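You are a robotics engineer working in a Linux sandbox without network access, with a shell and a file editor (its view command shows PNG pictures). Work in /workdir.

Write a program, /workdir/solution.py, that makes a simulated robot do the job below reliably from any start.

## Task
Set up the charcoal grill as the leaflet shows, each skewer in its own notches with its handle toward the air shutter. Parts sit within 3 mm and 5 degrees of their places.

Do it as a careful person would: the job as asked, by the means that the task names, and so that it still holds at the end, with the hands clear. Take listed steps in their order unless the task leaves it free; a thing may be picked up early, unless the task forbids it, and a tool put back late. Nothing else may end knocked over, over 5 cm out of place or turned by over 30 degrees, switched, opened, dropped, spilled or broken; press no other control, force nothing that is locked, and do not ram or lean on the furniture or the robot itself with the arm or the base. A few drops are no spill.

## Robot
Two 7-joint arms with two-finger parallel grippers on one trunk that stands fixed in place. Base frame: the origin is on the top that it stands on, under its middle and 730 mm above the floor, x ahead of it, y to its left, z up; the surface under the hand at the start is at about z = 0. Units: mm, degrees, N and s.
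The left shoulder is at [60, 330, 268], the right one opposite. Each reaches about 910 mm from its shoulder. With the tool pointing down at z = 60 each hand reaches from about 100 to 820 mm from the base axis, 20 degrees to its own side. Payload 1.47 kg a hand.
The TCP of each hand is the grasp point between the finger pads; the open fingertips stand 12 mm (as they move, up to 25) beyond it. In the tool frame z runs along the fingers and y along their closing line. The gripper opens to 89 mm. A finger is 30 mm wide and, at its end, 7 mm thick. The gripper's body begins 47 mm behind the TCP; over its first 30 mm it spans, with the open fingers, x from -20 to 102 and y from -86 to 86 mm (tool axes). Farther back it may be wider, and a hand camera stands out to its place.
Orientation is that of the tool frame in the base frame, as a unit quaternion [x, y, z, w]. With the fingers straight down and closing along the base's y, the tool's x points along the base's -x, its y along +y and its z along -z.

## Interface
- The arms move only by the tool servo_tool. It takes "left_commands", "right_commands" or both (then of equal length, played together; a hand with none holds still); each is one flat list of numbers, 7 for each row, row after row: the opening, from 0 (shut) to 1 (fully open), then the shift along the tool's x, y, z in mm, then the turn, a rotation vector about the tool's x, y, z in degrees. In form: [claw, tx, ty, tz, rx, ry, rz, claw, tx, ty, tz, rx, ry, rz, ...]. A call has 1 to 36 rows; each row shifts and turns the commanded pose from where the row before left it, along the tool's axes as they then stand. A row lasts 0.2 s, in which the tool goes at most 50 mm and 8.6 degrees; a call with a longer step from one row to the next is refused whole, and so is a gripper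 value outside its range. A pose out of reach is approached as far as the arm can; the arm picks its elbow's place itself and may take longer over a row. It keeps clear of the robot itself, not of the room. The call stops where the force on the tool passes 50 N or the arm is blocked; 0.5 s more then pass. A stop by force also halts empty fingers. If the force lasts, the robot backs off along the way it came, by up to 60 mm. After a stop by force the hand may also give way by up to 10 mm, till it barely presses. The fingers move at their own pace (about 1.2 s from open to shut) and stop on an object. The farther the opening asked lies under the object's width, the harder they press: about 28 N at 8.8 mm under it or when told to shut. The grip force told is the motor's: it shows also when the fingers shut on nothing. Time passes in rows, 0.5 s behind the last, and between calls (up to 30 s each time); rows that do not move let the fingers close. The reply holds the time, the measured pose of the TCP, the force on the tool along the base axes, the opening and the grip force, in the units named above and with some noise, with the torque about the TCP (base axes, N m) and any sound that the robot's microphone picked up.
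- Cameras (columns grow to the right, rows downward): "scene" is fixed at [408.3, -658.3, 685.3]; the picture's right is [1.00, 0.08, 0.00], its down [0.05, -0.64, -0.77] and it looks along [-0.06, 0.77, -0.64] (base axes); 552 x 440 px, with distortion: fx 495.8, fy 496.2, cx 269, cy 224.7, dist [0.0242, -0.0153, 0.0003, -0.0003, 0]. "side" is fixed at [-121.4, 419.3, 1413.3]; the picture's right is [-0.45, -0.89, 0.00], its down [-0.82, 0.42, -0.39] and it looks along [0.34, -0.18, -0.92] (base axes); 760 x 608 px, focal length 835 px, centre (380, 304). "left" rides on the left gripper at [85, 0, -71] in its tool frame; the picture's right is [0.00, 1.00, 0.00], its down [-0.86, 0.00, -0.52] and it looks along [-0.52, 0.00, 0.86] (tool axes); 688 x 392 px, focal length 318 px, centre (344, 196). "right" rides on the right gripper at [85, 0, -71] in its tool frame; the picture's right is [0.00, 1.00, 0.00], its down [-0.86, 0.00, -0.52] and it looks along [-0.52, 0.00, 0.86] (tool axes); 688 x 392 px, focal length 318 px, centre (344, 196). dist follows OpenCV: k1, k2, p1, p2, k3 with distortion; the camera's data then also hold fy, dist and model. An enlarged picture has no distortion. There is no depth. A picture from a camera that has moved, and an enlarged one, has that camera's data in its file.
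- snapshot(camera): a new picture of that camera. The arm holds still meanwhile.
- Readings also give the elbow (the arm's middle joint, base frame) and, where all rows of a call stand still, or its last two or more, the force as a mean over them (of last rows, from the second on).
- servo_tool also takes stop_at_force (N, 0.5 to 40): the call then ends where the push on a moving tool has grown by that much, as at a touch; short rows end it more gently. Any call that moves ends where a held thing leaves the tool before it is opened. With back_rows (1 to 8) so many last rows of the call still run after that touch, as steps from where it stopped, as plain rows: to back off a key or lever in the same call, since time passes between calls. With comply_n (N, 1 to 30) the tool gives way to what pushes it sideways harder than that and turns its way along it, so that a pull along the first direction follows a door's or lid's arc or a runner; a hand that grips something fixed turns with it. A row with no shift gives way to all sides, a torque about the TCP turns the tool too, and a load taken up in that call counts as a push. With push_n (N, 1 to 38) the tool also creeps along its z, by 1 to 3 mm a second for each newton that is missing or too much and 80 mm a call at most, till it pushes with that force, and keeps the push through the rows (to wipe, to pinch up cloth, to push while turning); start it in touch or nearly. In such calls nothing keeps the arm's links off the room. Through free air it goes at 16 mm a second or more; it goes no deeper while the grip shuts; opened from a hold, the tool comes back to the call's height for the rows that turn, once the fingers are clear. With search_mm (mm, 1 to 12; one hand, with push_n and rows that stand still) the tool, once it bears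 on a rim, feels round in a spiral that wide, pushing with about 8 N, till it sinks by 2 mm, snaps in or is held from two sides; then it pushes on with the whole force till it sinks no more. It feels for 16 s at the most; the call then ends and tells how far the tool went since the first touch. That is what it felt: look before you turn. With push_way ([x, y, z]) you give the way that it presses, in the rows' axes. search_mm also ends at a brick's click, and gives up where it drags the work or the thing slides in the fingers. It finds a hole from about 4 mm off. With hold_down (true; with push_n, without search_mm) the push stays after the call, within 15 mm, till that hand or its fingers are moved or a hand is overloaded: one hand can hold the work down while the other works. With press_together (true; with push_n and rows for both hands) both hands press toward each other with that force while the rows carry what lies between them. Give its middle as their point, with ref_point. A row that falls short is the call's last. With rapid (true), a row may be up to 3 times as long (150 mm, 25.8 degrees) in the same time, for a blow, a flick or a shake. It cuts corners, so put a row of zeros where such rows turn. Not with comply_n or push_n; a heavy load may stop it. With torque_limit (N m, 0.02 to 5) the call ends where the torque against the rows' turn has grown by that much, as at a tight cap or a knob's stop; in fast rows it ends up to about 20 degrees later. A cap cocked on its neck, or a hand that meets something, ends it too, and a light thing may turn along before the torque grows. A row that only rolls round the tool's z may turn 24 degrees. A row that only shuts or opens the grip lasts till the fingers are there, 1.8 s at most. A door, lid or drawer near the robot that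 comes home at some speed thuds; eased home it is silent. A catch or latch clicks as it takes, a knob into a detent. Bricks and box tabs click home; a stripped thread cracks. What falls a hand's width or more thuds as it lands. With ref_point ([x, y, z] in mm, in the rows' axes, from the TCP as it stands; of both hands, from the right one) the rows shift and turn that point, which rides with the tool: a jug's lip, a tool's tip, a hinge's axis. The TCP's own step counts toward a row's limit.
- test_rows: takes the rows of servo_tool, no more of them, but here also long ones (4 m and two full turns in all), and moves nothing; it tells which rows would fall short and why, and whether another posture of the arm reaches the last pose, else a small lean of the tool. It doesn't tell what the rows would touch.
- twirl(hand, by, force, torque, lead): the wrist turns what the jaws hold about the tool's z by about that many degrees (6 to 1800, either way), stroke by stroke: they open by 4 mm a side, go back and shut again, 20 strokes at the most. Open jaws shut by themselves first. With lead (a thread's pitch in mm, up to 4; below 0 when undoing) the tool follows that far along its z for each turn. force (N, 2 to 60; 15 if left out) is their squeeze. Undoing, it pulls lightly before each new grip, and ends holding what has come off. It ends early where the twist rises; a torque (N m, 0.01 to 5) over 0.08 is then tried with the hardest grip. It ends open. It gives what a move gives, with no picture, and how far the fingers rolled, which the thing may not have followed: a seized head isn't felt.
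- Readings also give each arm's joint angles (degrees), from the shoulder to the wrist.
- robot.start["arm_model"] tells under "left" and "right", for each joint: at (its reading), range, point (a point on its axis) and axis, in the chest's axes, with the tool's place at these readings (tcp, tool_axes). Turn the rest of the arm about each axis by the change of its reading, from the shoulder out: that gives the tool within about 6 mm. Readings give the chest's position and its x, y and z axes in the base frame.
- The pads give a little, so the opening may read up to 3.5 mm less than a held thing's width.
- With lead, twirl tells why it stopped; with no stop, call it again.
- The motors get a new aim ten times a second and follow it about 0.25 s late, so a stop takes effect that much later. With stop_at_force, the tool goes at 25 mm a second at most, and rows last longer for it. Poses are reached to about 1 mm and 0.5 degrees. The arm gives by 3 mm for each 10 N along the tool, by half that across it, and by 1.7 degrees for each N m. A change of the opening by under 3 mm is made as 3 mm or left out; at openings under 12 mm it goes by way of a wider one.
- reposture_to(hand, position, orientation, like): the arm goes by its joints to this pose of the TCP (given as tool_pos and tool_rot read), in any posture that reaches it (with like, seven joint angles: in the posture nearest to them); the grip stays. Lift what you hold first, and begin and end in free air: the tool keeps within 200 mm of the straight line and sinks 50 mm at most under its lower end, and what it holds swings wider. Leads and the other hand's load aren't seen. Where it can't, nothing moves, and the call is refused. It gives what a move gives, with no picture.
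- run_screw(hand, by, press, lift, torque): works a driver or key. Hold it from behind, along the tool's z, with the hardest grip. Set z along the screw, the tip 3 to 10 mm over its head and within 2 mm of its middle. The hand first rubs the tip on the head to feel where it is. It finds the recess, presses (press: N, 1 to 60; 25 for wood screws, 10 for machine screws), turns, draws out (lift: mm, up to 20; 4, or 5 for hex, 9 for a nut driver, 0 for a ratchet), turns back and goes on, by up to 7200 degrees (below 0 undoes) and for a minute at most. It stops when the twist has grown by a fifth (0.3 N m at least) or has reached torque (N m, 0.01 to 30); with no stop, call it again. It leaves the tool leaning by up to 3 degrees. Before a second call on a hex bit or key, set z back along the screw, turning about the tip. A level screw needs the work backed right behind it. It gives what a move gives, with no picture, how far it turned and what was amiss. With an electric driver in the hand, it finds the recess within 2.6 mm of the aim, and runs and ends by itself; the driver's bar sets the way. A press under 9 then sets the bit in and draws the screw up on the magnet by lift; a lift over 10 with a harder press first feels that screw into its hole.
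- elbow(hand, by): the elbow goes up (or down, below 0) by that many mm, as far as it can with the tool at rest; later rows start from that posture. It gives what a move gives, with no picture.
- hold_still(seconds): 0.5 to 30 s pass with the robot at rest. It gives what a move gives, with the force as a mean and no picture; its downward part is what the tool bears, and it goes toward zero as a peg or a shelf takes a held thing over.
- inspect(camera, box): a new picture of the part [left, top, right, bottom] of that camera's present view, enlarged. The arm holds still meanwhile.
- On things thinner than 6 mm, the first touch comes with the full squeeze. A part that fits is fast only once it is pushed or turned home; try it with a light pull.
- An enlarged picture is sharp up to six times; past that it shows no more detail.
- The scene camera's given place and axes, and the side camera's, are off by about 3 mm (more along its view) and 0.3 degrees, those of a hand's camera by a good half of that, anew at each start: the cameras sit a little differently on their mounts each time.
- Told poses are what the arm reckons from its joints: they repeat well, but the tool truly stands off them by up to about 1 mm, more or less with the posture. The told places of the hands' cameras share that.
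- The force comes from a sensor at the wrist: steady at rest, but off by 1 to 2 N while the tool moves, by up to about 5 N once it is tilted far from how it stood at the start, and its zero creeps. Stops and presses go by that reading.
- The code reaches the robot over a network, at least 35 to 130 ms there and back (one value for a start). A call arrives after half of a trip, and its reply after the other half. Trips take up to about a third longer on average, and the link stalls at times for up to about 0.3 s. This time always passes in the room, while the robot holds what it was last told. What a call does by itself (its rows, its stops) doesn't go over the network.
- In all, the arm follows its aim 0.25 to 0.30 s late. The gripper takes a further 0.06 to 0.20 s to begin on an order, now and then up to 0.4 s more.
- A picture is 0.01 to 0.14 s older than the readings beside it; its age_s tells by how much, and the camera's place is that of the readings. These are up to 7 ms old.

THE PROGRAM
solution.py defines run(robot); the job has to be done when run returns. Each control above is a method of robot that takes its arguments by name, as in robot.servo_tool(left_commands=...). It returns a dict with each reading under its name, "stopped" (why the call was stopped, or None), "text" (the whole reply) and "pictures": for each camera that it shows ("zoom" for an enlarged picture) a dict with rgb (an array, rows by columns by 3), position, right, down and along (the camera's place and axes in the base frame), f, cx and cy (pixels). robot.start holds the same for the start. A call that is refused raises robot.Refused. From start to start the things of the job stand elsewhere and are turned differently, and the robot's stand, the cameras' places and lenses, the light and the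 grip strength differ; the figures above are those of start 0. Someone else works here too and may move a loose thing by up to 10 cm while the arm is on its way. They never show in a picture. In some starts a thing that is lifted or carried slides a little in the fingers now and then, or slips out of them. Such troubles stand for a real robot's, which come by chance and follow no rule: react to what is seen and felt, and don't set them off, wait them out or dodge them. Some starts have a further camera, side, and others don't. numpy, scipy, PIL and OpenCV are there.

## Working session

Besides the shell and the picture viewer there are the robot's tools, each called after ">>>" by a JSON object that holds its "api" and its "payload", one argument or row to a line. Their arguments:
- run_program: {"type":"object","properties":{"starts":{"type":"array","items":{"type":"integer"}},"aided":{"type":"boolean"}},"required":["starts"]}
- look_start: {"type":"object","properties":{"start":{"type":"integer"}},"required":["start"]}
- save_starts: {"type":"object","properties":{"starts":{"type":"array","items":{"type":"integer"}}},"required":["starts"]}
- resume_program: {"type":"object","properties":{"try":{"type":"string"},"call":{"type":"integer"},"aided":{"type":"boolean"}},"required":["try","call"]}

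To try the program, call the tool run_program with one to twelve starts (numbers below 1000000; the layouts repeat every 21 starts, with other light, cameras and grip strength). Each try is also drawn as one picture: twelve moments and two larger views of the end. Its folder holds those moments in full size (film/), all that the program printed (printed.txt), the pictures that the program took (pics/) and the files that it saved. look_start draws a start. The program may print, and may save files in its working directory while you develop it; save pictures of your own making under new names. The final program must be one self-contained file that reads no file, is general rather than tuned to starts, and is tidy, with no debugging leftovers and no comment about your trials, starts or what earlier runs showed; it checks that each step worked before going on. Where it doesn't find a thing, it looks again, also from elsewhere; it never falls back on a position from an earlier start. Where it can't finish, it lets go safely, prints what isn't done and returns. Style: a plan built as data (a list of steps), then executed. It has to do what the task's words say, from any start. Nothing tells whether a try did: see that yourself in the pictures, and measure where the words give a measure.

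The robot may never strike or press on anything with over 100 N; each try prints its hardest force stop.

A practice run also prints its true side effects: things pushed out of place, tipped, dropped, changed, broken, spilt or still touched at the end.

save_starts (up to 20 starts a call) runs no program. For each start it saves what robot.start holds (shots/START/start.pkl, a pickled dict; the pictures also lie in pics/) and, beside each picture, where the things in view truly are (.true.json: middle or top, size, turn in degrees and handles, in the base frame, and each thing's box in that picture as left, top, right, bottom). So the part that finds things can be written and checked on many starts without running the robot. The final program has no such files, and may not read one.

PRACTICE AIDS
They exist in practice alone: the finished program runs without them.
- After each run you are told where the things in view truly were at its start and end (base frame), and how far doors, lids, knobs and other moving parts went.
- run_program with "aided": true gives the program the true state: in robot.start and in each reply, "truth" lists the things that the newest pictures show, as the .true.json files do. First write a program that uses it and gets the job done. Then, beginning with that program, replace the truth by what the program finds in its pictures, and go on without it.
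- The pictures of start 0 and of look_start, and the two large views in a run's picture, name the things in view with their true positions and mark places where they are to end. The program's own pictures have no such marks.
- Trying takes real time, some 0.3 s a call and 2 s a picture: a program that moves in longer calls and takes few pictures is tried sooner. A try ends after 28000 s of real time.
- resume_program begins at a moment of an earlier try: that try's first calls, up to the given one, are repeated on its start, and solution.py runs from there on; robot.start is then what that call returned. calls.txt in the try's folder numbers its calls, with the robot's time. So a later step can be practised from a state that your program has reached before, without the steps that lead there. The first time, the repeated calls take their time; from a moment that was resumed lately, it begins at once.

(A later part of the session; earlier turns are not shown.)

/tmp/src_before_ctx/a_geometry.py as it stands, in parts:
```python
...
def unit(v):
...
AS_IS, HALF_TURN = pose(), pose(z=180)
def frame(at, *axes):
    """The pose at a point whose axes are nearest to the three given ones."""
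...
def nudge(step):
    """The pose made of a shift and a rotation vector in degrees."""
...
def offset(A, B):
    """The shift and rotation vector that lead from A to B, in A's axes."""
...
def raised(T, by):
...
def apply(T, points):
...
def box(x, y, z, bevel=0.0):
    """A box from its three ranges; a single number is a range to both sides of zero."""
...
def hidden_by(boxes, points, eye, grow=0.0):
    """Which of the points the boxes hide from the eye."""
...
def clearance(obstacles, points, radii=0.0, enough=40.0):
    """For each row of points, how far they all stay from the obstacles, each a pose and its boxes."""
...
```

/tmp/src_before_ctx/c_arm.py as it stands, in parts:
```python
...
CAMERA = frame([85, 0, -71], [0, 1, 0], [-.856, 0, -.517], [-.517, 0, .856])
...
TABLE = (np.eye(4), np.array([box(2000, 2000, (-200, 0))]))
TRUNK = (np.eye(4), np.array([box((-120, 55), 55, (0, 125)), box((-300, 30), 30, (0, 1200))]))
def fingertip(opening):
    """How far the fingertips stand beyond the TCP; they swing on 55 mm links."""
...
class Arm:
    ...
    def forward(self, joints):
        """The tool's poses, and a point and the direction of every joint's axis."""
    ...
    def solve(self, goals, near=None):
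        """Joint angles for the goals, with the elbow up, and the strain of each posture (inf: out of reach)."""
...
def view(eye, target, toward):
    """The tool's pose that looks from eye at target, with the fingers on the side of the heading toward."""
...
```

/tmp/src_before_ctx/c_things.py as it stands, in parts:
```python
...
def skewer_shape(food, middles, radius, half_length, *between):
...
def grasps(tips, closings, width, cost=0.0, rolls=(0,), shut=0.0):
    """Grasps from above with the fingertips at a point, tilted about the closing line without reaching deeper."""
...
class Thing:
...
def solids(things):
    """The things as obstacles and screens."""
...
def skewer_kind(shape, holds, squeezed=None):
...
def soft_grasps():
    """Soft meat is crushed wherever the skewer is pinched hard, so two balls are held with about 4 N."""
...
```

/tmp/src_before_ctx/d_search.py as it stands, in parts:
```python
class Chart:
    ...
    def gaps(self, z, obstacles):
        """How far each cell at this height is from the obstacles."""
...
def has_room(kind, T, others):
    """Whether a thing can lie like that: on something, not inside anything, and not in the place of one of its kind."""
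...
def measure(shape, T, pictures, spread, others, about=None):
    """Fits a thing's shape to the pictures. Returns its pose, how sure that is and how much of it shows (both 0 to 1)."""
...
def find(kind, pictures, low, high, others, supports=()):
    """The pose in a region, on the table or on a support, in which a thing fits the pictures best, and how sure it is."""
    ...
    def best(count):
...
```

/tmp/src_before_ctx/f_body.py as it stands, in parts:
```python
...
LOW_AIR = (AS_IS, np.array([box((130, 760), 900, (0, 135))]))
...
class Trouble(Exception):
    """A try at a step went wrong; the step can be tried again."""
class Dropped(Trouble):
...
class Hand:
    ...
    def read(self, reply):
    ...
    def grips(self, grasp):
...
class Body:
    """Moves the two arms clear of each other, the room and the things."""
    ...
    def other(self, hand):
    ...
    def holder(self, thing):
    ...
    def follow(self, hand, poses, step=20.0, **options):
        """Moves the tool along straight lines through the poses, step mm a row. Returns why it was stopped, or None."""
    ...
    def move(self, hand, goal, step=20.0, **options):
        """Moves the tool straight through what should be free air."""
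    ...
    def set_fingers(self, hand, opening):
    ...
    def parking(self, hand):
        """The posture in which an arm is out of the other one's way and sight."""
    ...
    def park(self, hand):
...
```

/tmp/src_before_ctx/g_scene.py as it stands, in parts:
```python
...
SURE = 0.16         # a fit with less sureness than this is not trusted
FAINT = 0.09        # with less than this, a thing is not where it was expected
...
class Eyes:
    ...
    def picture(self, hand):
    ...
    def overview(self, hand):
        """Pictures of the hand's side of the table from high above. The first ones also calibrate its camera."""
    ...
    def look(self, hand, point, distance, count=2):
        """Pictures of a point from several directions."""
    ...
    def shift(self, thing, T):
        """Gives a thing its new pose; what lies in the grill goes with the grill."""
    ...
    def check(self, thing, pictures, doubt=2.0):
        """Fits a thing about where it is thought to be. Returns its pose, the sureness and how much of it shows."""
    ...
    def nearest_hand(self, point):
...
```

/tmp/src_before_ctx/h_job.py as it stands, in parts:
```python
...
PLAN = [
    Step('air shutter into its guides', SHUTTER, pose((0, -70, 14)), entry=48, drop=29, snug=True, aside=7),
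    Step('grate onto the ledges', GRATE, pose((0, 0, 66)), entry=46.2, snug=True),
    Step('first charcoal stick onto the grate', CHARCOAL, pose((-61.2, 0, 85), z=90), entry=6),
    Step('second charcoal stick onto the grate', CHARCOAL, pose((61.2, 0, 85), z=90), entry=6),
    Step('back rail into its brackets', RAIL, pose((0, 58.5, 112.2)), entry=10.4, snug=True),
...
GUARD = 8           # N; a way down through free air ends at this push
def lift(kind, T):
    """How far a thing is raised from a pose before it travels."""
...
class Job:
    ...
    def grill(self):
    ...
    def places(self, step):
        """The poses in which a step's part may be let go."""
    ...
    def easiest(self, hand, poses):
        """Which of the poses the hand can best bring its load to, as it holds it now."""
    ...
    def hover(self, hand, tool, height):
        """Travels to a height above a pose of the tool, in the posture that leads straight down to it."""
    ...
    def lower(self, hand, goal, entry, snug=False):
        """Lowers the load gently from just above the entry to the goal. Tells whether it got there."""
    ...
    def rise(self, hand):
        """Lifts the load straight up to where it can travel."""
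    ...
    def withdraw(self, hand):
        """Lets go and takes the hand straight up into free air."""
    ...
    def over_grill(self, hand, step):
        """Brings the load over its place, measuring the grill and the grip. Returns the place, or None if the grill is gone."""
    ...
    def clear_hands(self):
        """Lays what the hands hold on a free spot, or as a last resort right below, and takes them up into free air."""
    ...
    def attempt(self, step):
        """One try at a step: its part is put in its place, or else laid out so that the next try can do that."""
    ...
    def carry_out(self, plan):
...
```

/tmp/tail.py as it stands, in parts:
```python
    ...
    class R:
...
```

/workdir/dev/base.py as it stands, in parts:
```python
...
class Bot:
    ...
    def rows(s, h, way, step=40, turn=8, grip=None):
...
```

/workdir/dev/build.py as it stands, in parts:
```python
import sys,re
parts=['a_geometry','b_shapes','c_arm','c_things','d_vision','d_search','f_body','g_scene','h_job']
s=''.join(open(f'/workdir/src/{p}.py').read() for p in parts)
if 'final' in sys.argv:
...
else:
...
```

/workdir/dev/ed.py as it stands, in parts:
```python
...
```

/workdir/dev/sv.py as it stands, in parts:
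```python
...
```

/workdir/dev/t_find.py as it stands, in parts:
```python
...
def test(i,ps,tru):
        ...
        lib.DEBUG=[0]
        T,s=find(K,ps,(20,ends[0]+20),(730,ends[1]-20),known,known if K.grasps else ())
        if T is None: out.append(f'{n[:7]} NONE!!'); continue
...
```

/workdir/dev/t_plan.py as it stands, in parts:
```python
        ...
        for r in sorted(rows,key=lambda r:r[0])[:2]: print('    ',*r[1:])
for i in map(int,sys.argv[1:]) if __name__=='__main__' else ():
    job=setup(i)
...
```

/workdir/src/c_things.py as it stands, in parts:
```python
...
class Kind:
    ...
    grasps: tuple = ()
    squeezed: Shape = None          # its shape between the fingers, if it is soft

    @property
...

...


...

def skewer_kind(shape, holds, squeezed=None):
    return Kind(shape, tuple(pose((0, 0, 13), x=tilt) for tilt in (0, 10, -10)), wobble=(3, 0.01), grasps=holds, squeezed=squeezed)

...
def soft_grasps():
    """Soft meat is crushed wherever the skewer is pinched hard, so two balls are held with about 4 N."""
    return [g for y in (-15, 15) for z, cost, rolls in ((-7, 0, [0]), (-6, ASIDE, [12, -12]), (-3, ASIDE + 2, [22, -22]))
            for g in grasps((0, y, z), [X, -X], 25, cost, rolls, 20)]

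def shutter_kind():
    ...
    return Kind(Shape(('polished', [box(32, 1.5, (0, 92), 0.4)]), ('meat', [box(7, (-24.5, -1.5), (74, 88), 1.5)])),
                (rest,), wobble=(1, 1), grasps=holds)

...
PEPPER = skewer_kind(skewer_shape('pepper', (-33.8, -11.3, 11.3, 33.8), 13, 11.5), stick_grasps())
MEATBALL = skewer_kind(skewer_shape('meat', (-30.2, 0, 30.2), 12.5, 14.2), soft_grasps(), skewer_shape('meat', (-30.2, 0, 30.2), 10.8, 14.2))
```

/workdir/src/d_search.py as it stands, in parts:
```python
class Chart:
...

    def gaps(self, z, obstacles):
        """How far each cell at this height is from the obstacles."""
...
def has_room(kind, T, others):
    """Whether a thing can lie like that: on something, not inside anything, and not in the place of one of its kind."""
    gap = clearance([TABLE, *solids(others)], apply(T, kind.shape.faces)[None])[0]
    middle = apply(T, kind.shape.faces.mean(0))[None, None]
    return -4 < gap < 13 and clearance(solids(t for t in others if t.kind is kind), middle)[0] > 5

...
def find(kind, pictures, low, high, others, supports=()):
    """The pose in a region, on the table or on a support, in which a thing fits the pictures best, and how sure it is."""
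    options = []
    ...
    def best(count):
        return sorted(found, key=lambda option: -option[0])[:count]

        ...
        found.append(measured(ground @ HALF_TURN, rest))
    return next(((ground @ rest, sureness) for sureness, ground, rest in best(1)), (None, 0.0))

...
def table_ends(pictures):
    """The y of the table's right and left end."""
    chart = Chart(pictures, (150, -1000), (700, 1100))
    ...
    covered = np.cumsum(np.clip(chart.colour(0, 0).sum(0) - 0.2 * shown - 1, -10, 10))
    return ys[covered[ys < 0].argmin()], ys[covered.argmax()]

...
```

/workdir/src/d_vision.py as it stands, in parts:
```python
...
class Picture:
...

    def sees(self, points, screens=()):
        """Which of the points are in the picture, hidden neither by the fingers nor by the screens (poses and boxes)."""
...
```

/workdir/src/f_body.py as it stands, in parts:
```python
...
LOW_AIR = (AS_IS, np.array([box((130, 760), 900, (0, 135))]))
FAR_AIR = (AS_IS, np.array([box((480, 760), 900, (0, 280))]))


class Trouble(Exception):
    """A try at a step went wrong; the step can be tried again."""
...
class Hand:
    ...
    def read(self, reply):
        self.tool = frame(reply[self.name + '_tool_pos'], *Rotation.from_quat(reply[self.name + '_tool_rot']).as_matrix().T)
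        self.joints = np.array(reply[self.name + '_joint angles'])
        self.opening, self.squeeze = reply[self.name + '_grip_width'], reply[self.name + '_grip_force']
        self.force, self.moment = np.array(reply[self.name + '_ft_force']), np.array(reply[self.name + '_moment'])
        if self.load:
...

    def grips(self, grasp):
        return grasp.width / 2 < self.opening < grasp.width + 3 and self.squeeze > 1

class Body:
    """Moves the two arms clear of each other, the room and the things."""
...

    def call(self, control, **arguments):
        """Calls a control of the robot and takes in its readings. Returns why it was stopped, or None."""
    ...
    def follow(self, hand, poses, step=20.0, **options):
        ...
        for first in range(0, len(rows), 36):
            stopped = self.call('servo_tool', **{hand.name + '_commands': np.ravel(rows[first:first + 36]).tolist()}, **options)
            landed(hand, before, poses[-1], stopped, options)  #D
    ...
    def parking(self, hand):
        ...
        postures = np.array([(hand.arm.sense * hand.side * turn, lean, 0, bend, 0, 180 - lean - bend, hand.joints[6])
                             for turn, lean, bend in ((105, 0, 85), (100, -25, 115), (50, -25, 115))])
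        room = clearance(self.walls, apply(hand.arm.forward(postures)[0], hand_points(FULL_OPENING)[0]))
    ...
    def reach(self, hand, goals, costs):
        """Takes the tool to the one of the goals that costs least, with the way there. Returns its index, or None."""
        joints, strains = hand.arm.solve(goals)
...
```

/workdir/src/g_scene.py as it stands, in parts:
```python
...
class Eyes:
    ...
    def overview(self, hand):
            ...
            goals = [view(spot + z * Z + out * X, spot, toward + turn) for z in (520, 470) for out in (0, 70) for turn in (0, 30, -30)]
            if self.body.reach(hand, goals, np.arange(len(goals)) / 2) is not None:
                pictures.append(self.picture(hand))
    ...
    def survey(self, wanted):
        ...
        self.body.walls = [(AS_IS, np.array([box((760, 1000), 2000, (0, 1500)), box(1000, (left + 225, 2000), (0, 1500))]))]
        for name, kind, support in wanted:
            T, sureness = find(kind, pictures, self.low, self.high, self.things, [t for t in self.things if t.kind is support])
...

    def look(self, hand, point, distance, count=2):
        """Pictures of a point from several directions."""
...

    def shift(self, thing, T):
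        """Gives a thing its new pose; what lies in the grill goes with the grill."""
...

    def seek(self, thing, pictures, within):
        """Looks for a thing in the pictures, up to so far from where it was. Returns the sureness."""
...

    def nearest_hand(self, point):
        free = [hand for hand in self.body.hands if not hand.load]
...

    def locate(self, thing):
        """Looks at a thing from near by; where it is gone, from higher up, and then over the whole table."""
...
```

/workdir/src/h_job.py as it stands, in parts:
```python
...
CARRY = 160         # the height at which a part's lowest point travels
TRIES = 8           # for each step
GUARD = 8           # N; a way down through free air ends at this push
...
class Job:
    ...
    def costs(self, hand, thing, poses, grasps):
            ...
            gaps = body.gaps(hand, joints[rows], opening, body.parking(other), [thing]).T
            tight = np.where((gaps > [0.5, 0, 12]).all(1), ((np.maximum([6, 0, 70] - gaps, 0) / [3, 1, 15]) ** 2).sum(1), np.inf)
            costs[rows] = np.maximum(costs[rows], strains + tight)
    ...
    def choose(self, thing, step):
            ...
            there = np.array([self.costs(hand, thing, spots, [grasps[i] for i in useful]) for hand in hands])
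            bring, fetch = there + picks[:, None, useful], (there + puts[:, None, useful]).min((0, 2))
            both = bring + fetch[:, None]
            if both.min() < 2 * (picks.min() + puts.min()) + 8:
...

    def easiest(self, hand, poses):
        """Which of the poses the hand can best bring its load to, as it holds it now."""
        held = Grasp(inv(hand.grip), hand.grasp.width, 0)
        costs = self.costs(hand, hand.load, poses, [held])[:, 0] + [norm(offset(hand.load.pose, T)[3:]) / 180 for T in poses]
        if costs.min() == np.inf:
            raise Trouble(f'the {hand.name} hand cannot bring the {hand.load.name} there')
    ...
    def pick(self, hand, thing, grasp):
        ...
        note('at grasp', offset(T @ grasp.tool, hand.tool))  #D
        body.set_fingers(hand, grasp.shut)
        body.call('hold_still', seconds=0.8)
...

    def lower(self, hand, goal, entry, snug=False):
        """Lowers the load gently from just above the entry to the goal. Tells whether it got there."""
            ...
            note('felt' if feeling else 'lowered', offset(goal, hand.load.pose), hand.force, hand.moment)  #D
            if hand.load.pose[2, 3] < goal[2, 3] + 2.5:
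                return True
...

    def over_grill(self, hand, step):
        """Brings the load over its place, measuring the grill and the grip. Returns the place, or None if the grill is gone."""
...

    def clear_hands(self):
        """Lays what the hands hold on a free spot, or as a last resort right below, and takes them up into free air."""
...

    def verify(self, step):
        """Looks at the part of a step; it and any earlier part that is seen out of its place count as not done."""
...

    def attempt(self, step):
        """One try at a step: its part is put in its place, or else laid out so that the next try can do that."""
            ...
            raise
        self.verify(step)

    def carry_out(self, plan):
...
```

```bash
cd /workdir/dev; python3 - <<'EOF'
from ed import *
# --- parking and holding
sub('body',"((105, 0, 85), (100, -25, 115), (50, -25, 115))","((105, 30, 55), (105, 0, 85), (100, -25, 115), (50, -25, 115))")
between('body',"    def grips(self, grasp):","class Body:","""    def pinches(self, grasp, squeeze):
        return grasp.width / 2 < self.opening < grasp.width + 3 and squeeze > LIGHT


""")
sub('body',"class Trouble(Exception):","LIGHT = 0.6         # N; the least squeeze that holds anything\n\n\nclass Trouble(Exception):")
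sub('body',"FAR_AIR = (AS_IS, np.array([box((480, 760), 900, (0, 280))]))\n\n\nLIGHT","FAR_AIR = (AS_IS, np.array([box((480, 760), 900, (0, 280))]))\nLIGHT")
between('body',"    def call(self, control, **arguments):","    def gaps(","""    def send(self, control, **arguments):
        \"\"\"Calls a control of the robot and takes in its readings. Returns why it was stopped, or None.\"\"\"
        reply = getattr(self.robot, control)(**arguments)
        for hand in self.hands:
            hand.read(reply)
        trace(self, control, arguments, reply)  #D
        return reply['stopped']

    def call(self, control, **arguments):
        \"\"\"As send, and makes sure that no load has been lost.\"\"\"
        stopped = self.send(control, **arguments)
        for hand in self.hands:
            doubtful = hand.load and (not hand.pinches(hand.grasp, hand.squeeze) or 'left the tool' in (stopped or ''))
            if doubtful and not hand.pinches(hand.grasp, 1.4 * self.mean_squeeze(hand)):
                thing, hand.load = hand.load, None
                raise Dropped(f'the {thing.name} slipped out of the fingers')
        return stopped

    def mean_squeeze(self, hand):
        readings = []
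        while len(readings) < 2 or len(readings) < 5 and max(readings) < 5:
            self.send('hold_still', seconds=0.5)
            readings.append(hand.squeeze)
        note('squeeze', readings, hand.opening)  #D
        return np.mean(readings)

""")
# --- soft grasp
sub('things',"so two balls are held with about 4 N.","so two balls are held with about 1 N.")
sub('things',"25, cost, rolls, 20)]","25, cost, rolls, 23)]")
sub('things',"    squeezed: Shape = None          # its shape between the fingers, if it is soft\n","")
sub('things',"def skewer_kind(shape, holds, squeezed=None):","def skewer_kind(shape, holds):")
sub('things',"grasps=holds, squeezed=squeezed)","grasps=holds)")
sub('things',"soft_grasps(), skewer_shape('meat', (-30.2, 0, 30.2), 10.8, 14.2))","soft_grasps())")
sub('things',"skewer_shape('meat', (-30.2, 0, 30.2), 12.5, 14.2)","skewer_shape('meat', (-30.2, 0, 30.2), 12.3, 14.2)")
# --- search
sub('search',"    return -4 < gap < 13 and clearance(solids(t for t in others if t.kind is kind), middle)[0] > 5",
"    alike = solids(thing for thing in others if thing.kind is kind)\n    return -4 < gap < 13 and clearance(alike, middle)[0] > 5 and clearance(alike, points)[0] > -2")
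sub('search',"    gap = clearance([TABLE, *solids(others)], apply(T, kind.shape.faces)[None])[0]\n    middle = apply(T, kind.shape.faces.mean(0))[None, None]\n",
"    points = apply(T, kind.shape.faces)[None]\n    gap, middle = clearance([TABLE, *solids(others)], points)[0], points.mean(1, keepdims=True)\n")
sub('search','"""The pose in a region, on the table or on a support, in which a thing fits the pictures best, and how sure it is."""','"""The poses in a region, on the table or on a support, in which a thing fits the pictures, with their sureness; the best first."""')
sub('search',"        return sorted(found, key=lambda option: -option[0])[:count]","        return sorted((o for o in found if has_room(kind, o[1] @ o[2], others)), key=lambda option: -option[0])[:count]")
sub('search',"    return next(((ground @ rest, sureness) for sureness, ground, rest in best(1)), (None, 0.0))","    return [(ground @ rest, sureness) for sureness, ground, rest in best(len(found))]")
# --- scene
between('scene',"        for name, kind, support in wanted:","    def look(","""        unsure = []
        for name, kind, support in wanted:
            found = find(kind, pictures, self.low, self.high, self.things, [thing for thing in self.things if thing.kind is support])
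            T, sureness = found[0] if found else (pose((400, 0, -100)), 0)
            self.things.append(Thing(name, kind, T))
            unsure += self.things[-1:] * (sureness < SURE)
            report(self.things[-1], sureness)  #D
        for thing in unsure:
            with suppress(Trouble):
                self.locate(thing)
        self.body.keep_off = [LOW_AIR]

""")
between('scene',"    def seek(self","    def nearest_hand","""    def sightings(self, thing, pictures, within):
        \"\"\"Where the pictures may show a thing, up to so far from where it was, with the sureness; the best first.\"\"\"
        others, reach = self.others(thing), within + thing.kind.radius
        low, high = np.maximum(thing.pose[:2, 3] - reach, self.low), np.minimum(thing.pose[:2, 3] + reach, self.high)
        options = [self.check(thing, pictures)[:2]] + find(thing.kind, pictures, low, high, others, others if thing.kind.grasps else ())
        return sorted(options, key=lambda option: -option[1])

    def seek(self, thing, pictures, within, least=SURE):
        \"\"\"Gives a thing the pose in which the pictures show it, if they surely do, and tells whether they did.\"\"\"
        T, sureness = self.sightings(thing, pictures, within)[0] if pictures else (None, 0)
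        if sureness > least:
            self.shift(thing, T)
        report(thing, sureness)  #D
        return sureness > least

    def review(self, pictures):
        \"\"\"Checks the things that the pictures show well, and finds again those that have been moved.\"\"\"
        for thing in self.things:
            near = [picture for picture in pictures if picture.overlooks(thing.middle)]
            if near and not thing.seated and not self.body.holder(thing):
                T, sureness, share = self.check(thing, near)
                if share > 0.6 and sureness > SURE:
                    self.shift(thing, T)
                elif share > 0.6 and sureness < 1.3 * FAINT:
                    self.seek(thing, near, 110, max(SURE, 2 * sureness))

""")
between('scene',"    def locate(self",None,"""    def confirm(self, thing, point, distance, within):
        \"\"\"Looks at a point from a distance, and tells whether the thing was found there.\"\"\"
        pictures = self.look(self.nearest_hand(point), point, distance)
        found = self.seek(thing, pictures, within)
        if found:
            self.review(pictures)
        return found

    def locate(self, thing):
        \"\"\"Looks at a thing from near by; where it is gone, from higher up, and then at every likely spot of the table.\"\"\"
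        if self.confirm(thing, thing.middle, 290, 40) or self.confirm(thing, thing.middle, 400, 150):
            return
        pictures = [picture for hand in self.body.hands if not hand.load for picture in self.overview(hand)]
        self.review(pictures)
        last, tried = thing.pose, []
        for T, _ in self.sightings(thing, pictures, 2000):
            if len(tried) < 4 and all(norm(T[:3, 3] - point) > 50 for point in tried):
                tried.append(T[:3, 3])
                self.shift(thing, T)
                if self.confirm(thing, thing.middle, 290, 40):
                    return
        self.shift(thing, last)
        raise Trouble(f'the {thing.name} is not to be seen')
""")
sub('vision',"    def sees(self, points","""    def overlooks(self, point):
        \"\"\"Whether a point is in the picture, near and seen steeply enough for judging what is there.\"\"\"
        sight = self.pose[:3, 3] - point
        return self.sees(point[None])[0] and norm(sight) < 650 and sight[2] > 0.7 * norm(sight)

    def sees(self, points""")
# --- job
sub('job',"(gaps > [0.5, 0, 12])","(gaps > [0.5, 0, 28])")
sub('job',"bring, fetch = there + picks[:, None, useful], (there + puts[:, None, useful]).min((0, 2))\n            both = bring + fetch[:, None]",
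"bring, fetch = there + picks[:, None, useful], (there + puts[:, None, useful]).min((0, 2))\n            both = bring + np.where(fetch < totals.min() - 4, fetch, np.inf)[:, None]")
sub('job',"+ [norm(offset(hand.load.pose, T)[3:]) / 180 for T in poses]","+ [norm(offset(hand.load.pose, T)) / 180 for T in poses]")
between('job',"        body.set_fingers(hand, grasp.shut)","    def lower(","""        self.take(hand, thing, grasp)
        body.move(hand, raised(hand.tool, 45), 5 if grasp.shut else 8)
        self.see_load(hand, eyes.picture(hand))
        self.rise(hand)

    def take(self, hand, thing, grasp):
        \"\"\"Shuts the fingers on a thing. A soft one gets them anew, a little narrower, until they just hold it.\"\"\"
        asked = grasp.shut
        for _ in range(3):
            self.body.set_fingers(hand, asked)
            squeeze = self.body.mean_squeeze(hand)
            if hand.pinches(grasp, squeeze):
                hand.load, hand.grasp, hand.grip = thing, grasp, inv(grasp.tool)
                return
            if not asked:
                break
            self.body.set_fingers(hand, grasp.opening)
            asked -= (1.3 - squeeze) / 0.7
        raise Trouble(f'the fingers missed the {thing.name}')

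    def see_load(self, hand, picture):
        \"\"\"Measures how the thing sits in the fingers; they let it shift only in the plane of their pads.\"\"\"
        thing, pads = hand.load, hand.tool @ pose((fingertip(hand.grasp.width) - 8) * Z)

        def fitted(x, z, doubt):
            T = pads @ pose((x, 0, z)) @ inv(pads) @ hand.tool @ inv(hand.grasp.tool)
            return measure(thing.kind.shape, T, [picture], (doubt, 0.3, doubt, 0.3, 1.5 * doubt, 0.3), self.eyes.others(thing), pads)

        T, sureness, _ = fitted(0, 0, 1.5)
        rival = max(fitted(x, z, 5)[1] for x in (0, 13, -13) for z in (0, 13))
        note('in hand', offset(hand.grasp.tool, inv(T) @ hand.tool)[[0, 2, 4]], sureness, rival, hand.force)  #D
        if rival > 1.6 * sureness + 0.02 or sureness < FAINT / 2:
            raise Trouble(f'the {thing.name} has slid in the fingers')
        thing.pose, hand.grip = T, inv(hand.tool) @ T

""")
sub('job',"            if hand.load.pose[2, 3] < goal[2, 3] + 2.5:","            if hand.load.pose[2, 3] < goal[2, 3] + (2.5 if snug else 4):")
between('job',"    def over_grill(","    def clear_hands(","""    def over_grill(self, hand, step, place):
        \"\"\"Brings the load over its place in the grill, measuring the grip and the grill. Tells whether the grill was seen there.\"\"\"
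        def tool():
            return self.grill.pose @ pose(-step.aside * Y) @ place @ inv(hand.grip)

        self.hover(hand, tool(), lift(step.kind, place))
        pictures = []
        for height in (None, step.entry - step.drop + 8):
            if height:
                self.body.move(hand, raised(tool(), height), 5, stop_at_force=GUARD)
            pictures.append(self.eyes.picture(hand))
            self.see_load(hand, pictures[-1])
            T, sureness, _ = self.eyes.check(self.grill, pictures, 1.5)
            note('grill', offset(self.grill.pose, T), sureness)  #D
            if sureness > FAINT:
                self.eyes.shift(self.grill, T)
            elif not self.grill_confirmed():
                return False
        return True

    def insert(self, hand, step):
        thing = hand.load
        for _ in range(3):
            place = inv(self.grill.pose) @ self.easiest(hand, self.places(step))
            if self.over_grill(hand, step, place):
                goal = self.grill.pose @ place
                if not self.lower(hand, goal, step.entry - step.drop, step.snug):
                    break
                thing.pose, thing.seated, self.parts[step] = raised(goal, -step.drop), True, thing
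                return self.withdraw(hand)
        raise Trouble(f'the {thing.name} does not go in')

    def lay_down(self, hand, spot):
        self.hover(hand, spot @ inv(hand.grip), lift(hand.load.kind, spot))
        self.eyes.review([self.eyes.picture(hand)])
        if clearance(solids(self.eyes.others(hand.load)), apply(spot, hand.load.kind.shape.points)[None])[0] < 8:
            raise Trouble(f'the spot for the {hand.load.name} is no longer free')
        tool = spot @ inv(hand.grip)
        if not self.body.follow(hand, [raised(tool, 25)], 5, stop_at_force=4):
            self.body.follow(hand, [raised(tool, -3)], 1.5, stop_at_force=4)
        note('laid', offset(spot, hand.load.pose))  #D
        hand.load.pose = spot
        self.withdraw(hand)

""")
EOF
```

```text
(no output)
```

```bash
cd /workdir/dev; python3 - <<'EOF'
from ed import *
between('job',"    def over_grill(","    def lay_down(","""    def over_grill(self, hand, step, wary):
        \"\"\"Brings the load over its place, measuring the grip and the grill. Returns the place; if wary, only if the grill shows there.\"\"\"
        place, pictures = inv(self.grill.pose) @ self.easiest(hand, self.places(step)), []

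        def tool():
            return self.grill.pose @ pose(-step.aside * Y) @ place @ inv(hand.grip)

        self.hover(hand, tool(), lift(step.kind, place))
        for height in (None, step.entry - step.drop + 8):
            if height:
                self.body.move(hand, raised(tool(), height), 5, stop_at_force=GUARD)
            pictures.append(self.eyes.picture(hand))
            self.see_load(hand, pictures[-1])
            T, sureness, _ = self.eyes.check(self.grill, pictures, 1.5)
            note('grill', offset(self.grill.pose, T), sureness)  #D
            if sureness > FAINT:
                self.eyes.shift(self.grill, T)
            elif wary:
                return None
        return self.grill.pose @ place

    def insert(self, hand, step):
        thing = hand.load
        for first in (True, False):
            goal = self.over_grill(hand, step, wary=first)
            if goal is not None and self.lower(hand, goal, step.entry - step.drop, step.snug):
                thing.pose, thing.seated, self.parts[step] = raised(goal, -step.drop), True, thing
                return self.withdraw(hand)
            self.rise(hand)
            if first:
                self.eyes.locate(self.grill)
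        raise Trouble(f'the {thing.name} does not go in')

""")
between('job',"    def easiest(","        if costs.min() == np.inf:","""    def easiest(self, hand, poses):
        \"\"\"Which of the poses the hand can best bring its load to.\"\"\"
        costs = self.costs(hand, hand.load, poses, [hand.grasp])[:, 0] + [norm(offset(hand.load.pose, T)) / 180 for T in poses]
""")
between('job',"    def verify(","    def attempt(","""    def astray(self, step, pictures):
        \"\"\"Whether the pictures show a step's part out of its place, or show that place without it.\"\"\"
        thing = self.parts[step]
        T, sureness, share = measure(thing.kind.shape, thing.pose, pictures, (2, 2, 2, 1, 1, 1), self.eyes.others(thing))
        error = offset(thing.pose, T)
        note('PLACED' if step is list(self.parts)[-1] else '  still', step.name, error, sureness, share)  #D
        return share > 0.4 and (sureness < FAINT or norm(error[:3]) > 2.4 or norm(error[3:]) > 4)

    def verify(self, step):
        \"\"\"Looks at the part of a step, and again if in doubt; out of its place, it counts as not done. Returns the pictures.\"\"\"
        eyes, thing, pictures = self.eyes, self.parts[step], []
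        for distance in (280, 230):
            pictures += eyes.look(eyes.nearest_hand(thing.middle), thing.middle, distance, besides=pictures)
            T, sureness, _ = eyes.check(self.grill, pictures)
            if sureness > SURE:
                eyes.shift(self.grill, T)
            else:
                eyes.locate(self.grill)
                pictures = eyes.look(eyes.nearest_hand(thing.middle), thing.middle, distance)
            if not self.astray(step, pictures):
                return pictures
        print(f'{step.name}: the {thing.name} is not in its place')
        self.parts.pop(step).seated = False
        return pictures

""")
sub('job',"""        self.verify(step)
""","""        pictures = self.verify(step)
        for earlier in [earlier for earlier in self.parts if earlier is not step and self.astray(earlier, pictures)]:
            self.verify(earlier)
""")
sub('job',"TRIES = 8  ","TRIES = 10 ")
between('scene',"    def look(","    def shift(","""    def look(self, hand, point, distance, besides=()):
        \"\"\"Two pictures of a point, from directions unlike each other and those of the pictures besides.\"\"\"
        self.body.park(self.body.other(hand))
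        towards = np.repeat(range(0, 360, 30), 2)
        ways = np.array([(pose(z=toward) @ pose(y=-lean))[:3, 2] for toward, lean in zip(towards, itertools.cycle((15, 35)))])
        goals = [view(point + distance * way, point + 0.12 * distance * pose(z=toward)[:3, 0], toward) for way, toward in zip(ways, towards)]
        tall = [thing for thing in self.things if thing.kind.tall and norm(thing.middle - point) > 60]
        around = point + 50 * np.array([X, -X, Y, -Y, Z / 5])
        hidden = np.array([sum(hidden_by(boxes, apply(inv(T), around), apply(inv(T), point + distance * way)).sum()
                               for T, boxes in solids(tall)) for way in ways], float)
        pictures = []
        for _ in range(2):
            alike = sum(np.maximum(ways @ unit(picture.pose[:3, 3] - point) - 0.75, 0) for picture in [*besides, *pictures])
            if self.body.reach(hand, goals, hidden + 40 * alike):
                pictures.append(self.picture(hand))
        return pictures

""")
sub('body',"with the way there. Returns its index, or None.","with the way there. Tells whether it could.")
sub('body',"                return i\n        return None","                return True\n        return False")
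sub('scene',"np.arange(len(goals)) / 2) is not None:","np.arange(len(goals)) / 2):")
sub('/workdir/dev/t_find.py',"T,s=find(K,ps,(20,ends[0]+20),(730,ends[1]-20),known,known if K.grasps else ())","T,s=(find(K,ps,(20,ends[0]+20),(730,ends[1]-20),known,known if K.grasps else ())+[(None,0)])[0]")
EOF
cd ..; (dev/py dev/t_find.py 0 2 4 6 8 10 12 14 16 18 20 > /tmp/f1.txt 2>&1 &) ; dev/py dev/t_find.py 1 3 5 7 9 11 13 15 17 19 > /tmp/f2.txt 2>&1; sleep 25; cat /tmp/f1.txt /tmp/f2.txt
```

```text
Traceback (most recent call last):
  File "/workdir/dev/t_find.py", line 34, in <module>
    test(i,ps,tru)
    ~~~~^^^^^^^^^^
  File "/workdir/dev/t_find.py", line 22, in test
    T,s=find(K,ps,(20,ends[0]+20),(730,ends[1]-20),known,known if K.grasps else ())
    ^^^
ValueError: too many values to unpack (expected 2)
Traceback (most recent call last):
  File "/workdir/dev/t_find.py", line 34, in <module>
    test(i,ps,tru)
    ~~~~^^^^^^^^^^
  File "/workdir/dev/t_find.py", line 22, in test
    T,s=find(K,ps,(20,ends[0]+20),(730,ends[1]-20),known,known if K.grasps else ())
    ^^^
ValueError: too many values to unpack (expected 2)Traceback (most recent call last):
  File "<stdin>", line 93, in <module>
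  File "/workdir/dev/ed.py", line 3, in sub
    s=open(f).read(); assert a in s,(f,a); open(f,'w').write(s.replace(a,b,n))
      ~~~~^^^
FileNotFoundError: [Errno 2] No such file or directory: '/workdir//workdir/dev/t_find.py'
```

```bash
cd /workdir/dev; python3 - <<'EOF'
from ed import *
sub('dev/t_find.py',"T,s=find(K,ps,(20,ends[0]+20),(730,ends[1]-20),known,known if K.grasps else ())","T,s=(find(K,ps,(20,ends[0]+20),(730,ends[1]-20),known,known if K.grasps else ())+[(None,0)])[0]")
EOF
cd ..; dev/py dev/t_find.py 0 2 4 6 8 10 12 14 16 18 20 > /tmp/f1.txt 2>&1 & dev/py dev/t_find.py 1 3 5 7 9 11 13 15 17 19 > /tmp/f2.txt 2>&1; wait; cat /tmp/f1.txt /tmp/f2.txt
```

```text
0 39s -512.0 788.0 clay 36/29 leaf 42/15 rail 26/13 shut 35/16 skew 43/18 iron 36/25 pepp 28/18~3 chic 25/21~6 meat 41/32 notc 31/30 notc 30/18 char 38/37 char 37/22 air  35/17
2 33s -412.0 888.0 clay 35/30 leaf 38/12 rail 37/18 shut 36/17 skew 48/21 iron 34/32~4 pepp 43/24~3 chic 30/21 meat 40/30 notc 33/19 notc 19/15 char 35/34 char 34/21 air  27/16
4 32s -412.0 888.0 clay 34/26 leaf 35/12 rail 26/14 shut 36/17 skew 51/24 iron 42/31 pepp 42/26~3 chic 38/22 meat 33/26 notc 30/23 notc 23/13 char 43/40 char 40/21 air  30/19~3
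6 35s -412.0 888.0 clay 33/26 leaf 37/11 rail 43/21 shut 34/16 skew 48/21 iron 38/36 pepp 31/23 chic 33/20~3 meat 37/27 notc 35/30~4 notc 29/22~5 char 42/28~3 char 28/6 air  37/17
8 40s -460.0 840.0 clay 31/25 leaf 39/14 rail 23/14 shut 37/14 skew 40/18 iron 32/24~3 pepp 37/21 chic 34/19 meat 31/23 notc 33/29 notc 29/15 char 41/33 char 33/13 air  34/20
10 35s -412.0 888.0 clay 33/25 leaf 40/12 rail 35/16 shut 33/15 skew 50/19 iron 34/27 pepp 32/22~4 chic 39/22~3 meat 35/27 notc 34/25~4 notc 25/22 char 50/36 char 36/17 air  30/16
12 33s -512.0 788.0 clay 25/22 leaf 24/9 rail 28/17 shut 38/11 skew 27/13 iron 32/22~4 pepp 34/21~3 chic 23/15~3 meat 25/19 notc 24/22 notc 22/17~3 char 41/39~3 char 39/20~3 air  34/23~3
14 29s -412.0 888.0 clay 36/29 leaf 34/11 rail 27/15~3 shut 38/18 skew 54/18 iron 39/31 pepp 43/25 chic 37/24 meat 33/23 notc 29/29 notc 29/18 char 49/39 char 39/16 air  34/15
16 31s -812.0 488.0 clay 33/27 leaf 32/11 rail 39/19 shut 29/17 skew 25/17 iron 35/22 pepp 23/15~3 chic 17/15 meat 23/16 notc 23/17 notc 17/11 char 34/25 char 25/15 air  33/15
18 32s -408.0 888.0 clay 29/26 leaf 44/13 rail 38/19 shut 35/15 skew 36/16 iron 37/25 pepp 33/21~5 chic 41/22~3 meat 31/24 notc 39/29 notc 29/22 BAD(6,0) char 39/31~3 char 32/14 air  41/18~3
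20 31s -508.0 784.0 clay 33/29 leaf 43/13 rail 28/16 shut 35/18 skew 40/13 iron 37/28 pepp 30/19 BAD(6,5) chic 27/22~5 meat 40/30~4 notc 42/35 notc 35/27~3 char 41/39~3 char 39/23~3 air  38/18~3
1 37s -408.0 884.0 clay 30/25 leaf 40/13 rail 27/15~3 shut 37/19 skew 29/22 iron 36/30 pepp 27/17~6 chic 26/16~3 meat 26/21 notc 34/31 notc 31/21 char 36/27 char 27/16 air  25/19~6
3 32s -412.0 888.0 clay 36/29 leaf 47/13 rail 34/16 shut 37/18 skew 59/20 iron 39/33 pepp 34/21 chic 44/25 meat 45/33 notc 37/31 notc 31/24 char 42/38 char 38/17 air  48/15
5 34s -412.0 888.0 clay 33/28 leaf 41/12 rail 49/24 shut 37/18 skew 43/22 iron 35/29~5 pepp 30/17 chic 29/19 meat 33/24~3 notc 28/28 notc 28/23 char 42/35 char 35/21 air  24/15
7 33s -460.0 836.0 clay 31/24 leaf 35/12 rail 27/15 shut 42/21 skew 37/15 iron 33/20 pepp 30/19~5 chic 32/22~3 meat 42/31~3 notc 35/31 notc 32/31 BAD(29,0) char 42/40~3 char 40/25 air  32/23
9 41s -512.0 1096.0 clay 26/22 leaf 23/10 rail 30/19 shut 36/17 skew 30/14 iron 34/27 pepp 37/21 chic 26/15 meat 23/18 notc 39/31 notc 13/9~3 char 40/32 char 32/13 air  42/13
11 36s -412.0 888.0 clay 29/27 leaf 41/10 rail 39/18 shut 35/16 skew 44/18 iron 33/25~3 pepp 39/21 chic 37/21~3 meat 35/25 notc 22/18 notc 18/14 char 36/35 char 35/26 air  47/20
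13 33s -412.0 884.0 clay 34/28 leaf 37/14 rail 24/12 shut 38/20 skew 37/15 iron 38/31 pepp 38/21 chic 28/19 meat 33/33 notc 36/29 notc 29/15 char 46/36 char 31/16 air  26/18
15 29s -512.0 788.0 clay 28/25 leaf 34/12 rail 36/20 shut 35/16 skew 41/0 iron 36/30 pepp 37/22 chic 26/18 meat 33/25 notc 37/30 notc 25/18 char 51/33 char 33/18 air  40/17
17 31s -512.0 788.0 clay 34/26 leaf 41/13 rail 39/20 shut 36/17 skew 41/14 iron 40/32 pepp 44/26 chic 35/24 meat 35/27 notc 35/31 notc 28/27~4 char 37/31 char 31/11 air  32/18
19 33s -412.0 884.0 clay 31/26 leaf 44/14 rail 41/20 shut 37/17 skew 38/20 iron 35/25 pepp 42/24 chic 29/21~4 meat 34/24~3 notc 40/26 notc 30/25 char 51/34 char 34/13 air  31/17
```

```bash
cd /workdir/dev; python3 - <<'EOF'
from ed import *
sub('search',"""    return ys[covered[ys < 0].argmin()], ys[covered.argmax()]""","""    lengths = ys - ys[:, None]
    gains = np.where((lengths > 0) & (lengths < 1320), covered - covered[:, None], -np.inf)
    return ys[list(np.unravel_index(gains.argmax(), gains.shape))]""")
sub('search','''"""The y of the table's right and left end."""''','''"""The y of the table's right and left end; it is 1.3 m long."""''')
EOF
cat > t_sim.py <<'EOF'
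"""kinematic dry run with perfect sight: t_sim.py LAYOUT[:SEED] ... (a seed scatters the loose parts and the grill anew)"""
from t_plan import *
import lib
class Sim:
    class Refused(Exception): pass
    def __init__(s,job): s.job=job; s.start=job.body.robot.start; s.q={h.name:h.joints.copy() for h in job.body.hands}; s.w={h.name:88.8 for h in job.body.hands}; s.T={h.name:h.tool for h in job.body.hands}; s.n=0; s.worst=[99,99,99]
    def reply(s):
        r={'stopped':None}; s.n+=1
        for n in s.q: r.update({n+'_tool_pos':s.T[n][:3,3],n+'_tool_rot':Rotation.from_matrix(s.T[n][:3,:3]).as_quat(),n+'_joint angles':s.q[n],n+'_grip_width':s.w[n],n+'_grip_force':20,n+'_ft_force':[0,0,0],n+'_moment':[0,0,0]})
        return r
    def hold_still(s,seconds): return s.reply()
    def reposture_to(s,hand,position,orientation,like):
        s.q[hand]=np.array(like); s.T[hand]=frame(position,*Rotation.from_quat(orientation).as_matrix().T); return s.reply()
    def servo_tool(s,**k):
        h=next(h for h in s.job.body.hands if h.name+'_commands' in k); n=h.name; rows=np.reshape(k[n+'_commands'],(-1,7)); T=s.T[n]
        for r in rows: T=T@nudge(r[1:])
        q,st=h.arm.solve(T,s.q[n])
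        if st[0]<np.inf: s.q[n]=q[0]; s.T[n]=T
        s.w[n]=max(rows[-1,0]*88.8,s.width if rows[-1,0]<.3 else 0) if not h.load else h.grasp.width
        return s.reply()
class Pic:
    def __init__(s,h): s.pose=h.tool@CAMERA
def scatter(job,seed):
    rng=np.random.default_rng(seed); lo,hi=job.eyes.low,job.eyes.high
    for t in [job.grill]+[t for t in job.things if t.kind.grasps]:
        if t is not job.grill and rng.random()<.4: continue
        for _ in range(500):
            if t is job.grill: T=pose([*rng.uniform(-60,60,2),0])@t.pose@pose(z=rng.uniform(-8,8))
            else: T=pose([rng.uniform(130,660),rng.uniform(max(lo[1]+100,-600),min(hi[1]-100,620)),0],z=rng.uniform(0,360))@t.kind.rests[0]
            ob=solids(o for o in job.things if o is not t)+[TRUNK]+[h.arm.column for h in job.body.hands]
            if clearance(ob,apply(T,t.kind.shape.points)[None])[0]>20 and (t is job.grill or T[0,3]<job.things[1].pose[0,3] or abs(T[1,3]-job.things[1].pose[1,3])>260): t.pose=T; break
def dry(a):
    i,*seed=map(int,a.split(':')); job=setup(i); sim=Sim(job); job.body.robot=sim; e=job.eyes; out=[]; t0=time.time()
    if seed: scatter(job,seed[0])
    lib.note=lambda *a: out.append(a); lib.print=lambda *a: out.append(('T',a[0]))
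    e.picture=Pic; e.review=lambda p:None; e.check=lambda t,p,d=2:(t.pose,.3 if p else 0,1); e.seek=lambda t,p,w,l=0:bool(p); job.see_load=lambda h,p:None; job.astray=lambda s,p:False
    take=job.take
    def tk(h,t,g): sim.width=g.width; take(h,t,g)
    job.take=tk; sim.width=0
    e.overview=lambda h:[]; e.sightings=lambda *a:[]
    job.carry_out(PLAN)
    st=[f'{b[1][:4]}' for b,o in zip(out,out[1:]) if o[0]=='stage']; tr=Counter(o[1] for o in out if o[0]=='T')
    sys.stdout.write(f'{a} done {len(job.parts)} calls {sim.n} staged {st} {dict(tr)} {time.time()-t0:.0f}s\n'); sys.stdout.flush(); return job
if __name__=='__main__':
    for a in sys.argv[1:]: dry(a)
EOF
cd ..; dev/py dev/t_sim.py 0 2 4 6 8 10 12 14 16 18 20 > /tmp/f1.txt 2>&1 & dev/py dev/t_sim.py 1 3 5 7 9 11 13 15 17 19 > /tmp/f2.txt 2>&1; wait; cat /tmp/f1.txt /tmp/f2.txt
```

```text
0 done 9 calls 261 staged [] {} 9s
2 done 9 calls 283 staged ['air '] {} 10s
4 done 9 calls 244 staged [] {} 8s
6 done 9 calls 274 staged ['air '] {} 10s
8 done 9 calls 277 staged ['air '] {} 11s
10 done 9 calls 242 staged [] {} 9s
12 done 9 calls 278 staged ['air '] {} 12s
14 done 9 calls 279 staged ['air '] {} 11s
16 done 9 calls 287 staged ['chic', 'meat'] {} 15s
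18 done 9 calls 272 staged ['air '] {} 12s
20 done 9 calls 309 staged ['air ', 'pepp'] {} 15s
1 done 9 calls 255 staged [] {'pepper skewer into the middle notches: the left arm has no free way': 1} 9s
3 done 9 calls 258 staged [] {} 9s
5 done 9 calls 271 staged [] {} 9s
7 done 9 calls 261 staged [] {} 9s
9 done 9 calls 246 staged [] {} 9s
11 done 0 calls 24 staged [] {'air shutter into its guides: no hand can get at the air shutter or at its place': 10} 4s
13 done 9 calls 278 staged ['air '] {} 11s
15 done 9 calls 237 staged [] {} 10s
17 done 9 calls 306 staged ['pepp'] {} 13s
19 done 9 calls 281 staged ['air '] {} 12s
```

```bash
cd /workdir; cat > dev/a.py <<'EOF'
from t_plan import *
job=setup(11); b=job.body; L,R=b.hands; th=job.things[-1]
print(b.parking(L))
for g in th.kind.grasps[:3]:
    T=job.places(PLAN[0])[0]@g.tool
    q,st=R.arm.solve(T)
    for sh in (0,.5,1):
        q,st=R.arm.solve(raised(T,sh*117),q); print(q.round(),st.round(1),b.gaps(R,q,g.opening,b.parking(L),[th]).T.round(1))
    q,st=L.arm.solve(T); print('left',q.round(),st)
EOF
dev/py dev/a.py
```

```text
[-105.     0.     0.    85.     0.    95.  -134.5]
[[ 74.  31.  -0.  98. -55.  51. 109.]] [0.4] [[ 4.5 15.1 37.3]]
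[[ 75.  26.   0.  96. -51.  55. 102.]] [0.3] [[40.  28.1 19.1]]
[[ 75.  23.   0.  93. -47.  61.  96.]] [0.3] [[40.  29.5 20.1]]
left [[ 17. -50.  -5. 181. -73.  14.  81.]] [inf]
[[ 77.  32.  -0.  99. -65.  55. 118.]] [0.5] [[ 5.9 -2.8 38.6]]
[[ 77.  27.   0.  98. -61.  58. 111.]] [0.5] [[40.   5.3 10.7]]
[[ 78.  23.   0.  95. -57.  62. 105.]] [0.4] [[40.  19.6  1.1]]
left [[  49. -116.    8.  181.  -30.   67.   49.]] [inf]
[[ 79.  34.  -0.  99. -73.  60. 125.]] [0.7] [[  3.6 -14.2  51.1]]
[[ 79.  28.   0.  99. -70.  62. 119.]] [0.6] [[ 40.  -14.2  14.5]]
[[ 80.  24.   0.  97. -67.  64. 112.]] [0.5] [[40.   9.1 -7. ]]
left [[-175. -116.  -90.  181.  -15.  178. -131.]] [inf]
```

```bash
cd /workdir/dev; python3 - <<'EOF'
from ed import *
sub('body',"((105, 30, 55), (105, 0, 85),","((105, 30, 55), (120, 25, 70), (105, 0, 85),")
EOF
cd ..; dev/py dev/a.py; cat > dev/a.py <<'EOF'
from t_sim import *
import lib
old=Body.route
def route(self,hand,goal):
    r=old(self,hand,goal)
    if r is None and sys._getframe(1).f_code.co_name=='travel':
        o=self.other(hand); sys.stdout.write(f'NO WAY {hand.name} {hand.joints.round()} {hand.tool[:3,3].round()} -> {goal.round()} {hand.arm.forward(goal)[0][0][:3,3].round()} other {o.joints.round()} gaps {self.gaps(hand,np.array([hand.joints,goal]),hand.opening,avoiding=self.keep_off).T.round()}\n')
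    return r
Body.route=route
for a in sys.argv[1:]: dry(a)
EOF
dev/py dev/a.py 11 1 1:1 2:1 3:1 4:1 5:1 6:1 7:1 > /tmp/f1.txt 2>&1 & dev/py dev/a.py 8:1 9:1 10:1 12:1 13:1 14:1 15:1 16:1 17:1  > /tmp/f2.txt 2>&1; wait; cat /tmp/f1.txt /tmp/f2.txt | uniq | cut -c1-330
```

```text
[-120.    25.     0.    70.     0.    85.  -134.5]
[[ 74.  31.  -0.  98. -55.  51. 109.]] [0.4] [[ 4.5 15.1 85.2]]
[[ 75.  26.   0.  96. -51.  55. 102.]] [0.3] [[40.  28.1 77.5]]
[[ 75.  23.   0.  93. -47.  61.  96.]] [0.3] [[40.  29.5 84.4]]
left [[ 17. -50.  -5. 181. -73.  14.  81.]] [inf]
[[ 77.  32.  -0.  99. -65.  55. 118.]] [0.5] [[ 5.9 -2.8 79.5]]
[[ 77.  27.   0.  98. -61.  58. 111.]] [0.5] [[40.   5.3 63.9]]
[[ 78.  23.   0.  95. -57.  62. 105.]] [0.4] [[40.  19.6 63.6]]
left [[  49. -116.    8.  181.  -30.   67.   49.]] [inf]
[[ 79.  34.  -0.  99. -73.  60. 125.]] [0.7] [[  3.6 -14.2  83.6]]
[[ 79.  28.   0.  99. -70.  62. 119.]] [0.6] [[ 40.  -14.2  59.8]]
[[ 80.  24.   0.  97. -67.  64. 112.]] [0.5] [[40.   9.1 50.7]]
left [[-175. -116.  -90.  181.  -15.  178. -131.]] [inf]
11 done 9 calls 299 staged ['air '] {} 12s
1 done 9 calls 271 staged [] {} 10s
1:1 done 9 calls 313 staged ['air '] {} 10s
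2:1 done 9 calls 276 staged ['air '] {} 10s
3:1 done 9 calls 283 staged [] {} 11s
4:1 done 9 calls 257 staged [] {} 10s
5:1 done 9 calls 267 staged [] {} 10s
6:1 done 9 calls 278 staged [] {} 10s
7:1 done 9 calls 284 staged [] {} 14s
8:1 done 9 calls 320 staged ['air '] {} 13s
9:1 done 9 calls 276 staged [] {} 11s
10:1 done 9 calls 306 staged ['air ', 'chic'] {} 12s
12:1 done 9 calls 259 staged [] {} 9s
13:1 done 9 calls 322 staged ['air ', 'chic'] {} 15s
14:1 done 9 calls 323 staged ['air ', 'chic'] {} 13s
15:1 done 9 calls 272 staged [] {} 11s
16:1 done 9 calls 279 staged ['air ', 'chic'] {} 14s
17:1 done 9 calls 298 staged ['pepp'] {} 14s
```

```bash
cd /workdir; python3 dev/build.py
```

```text
1605 lines
```

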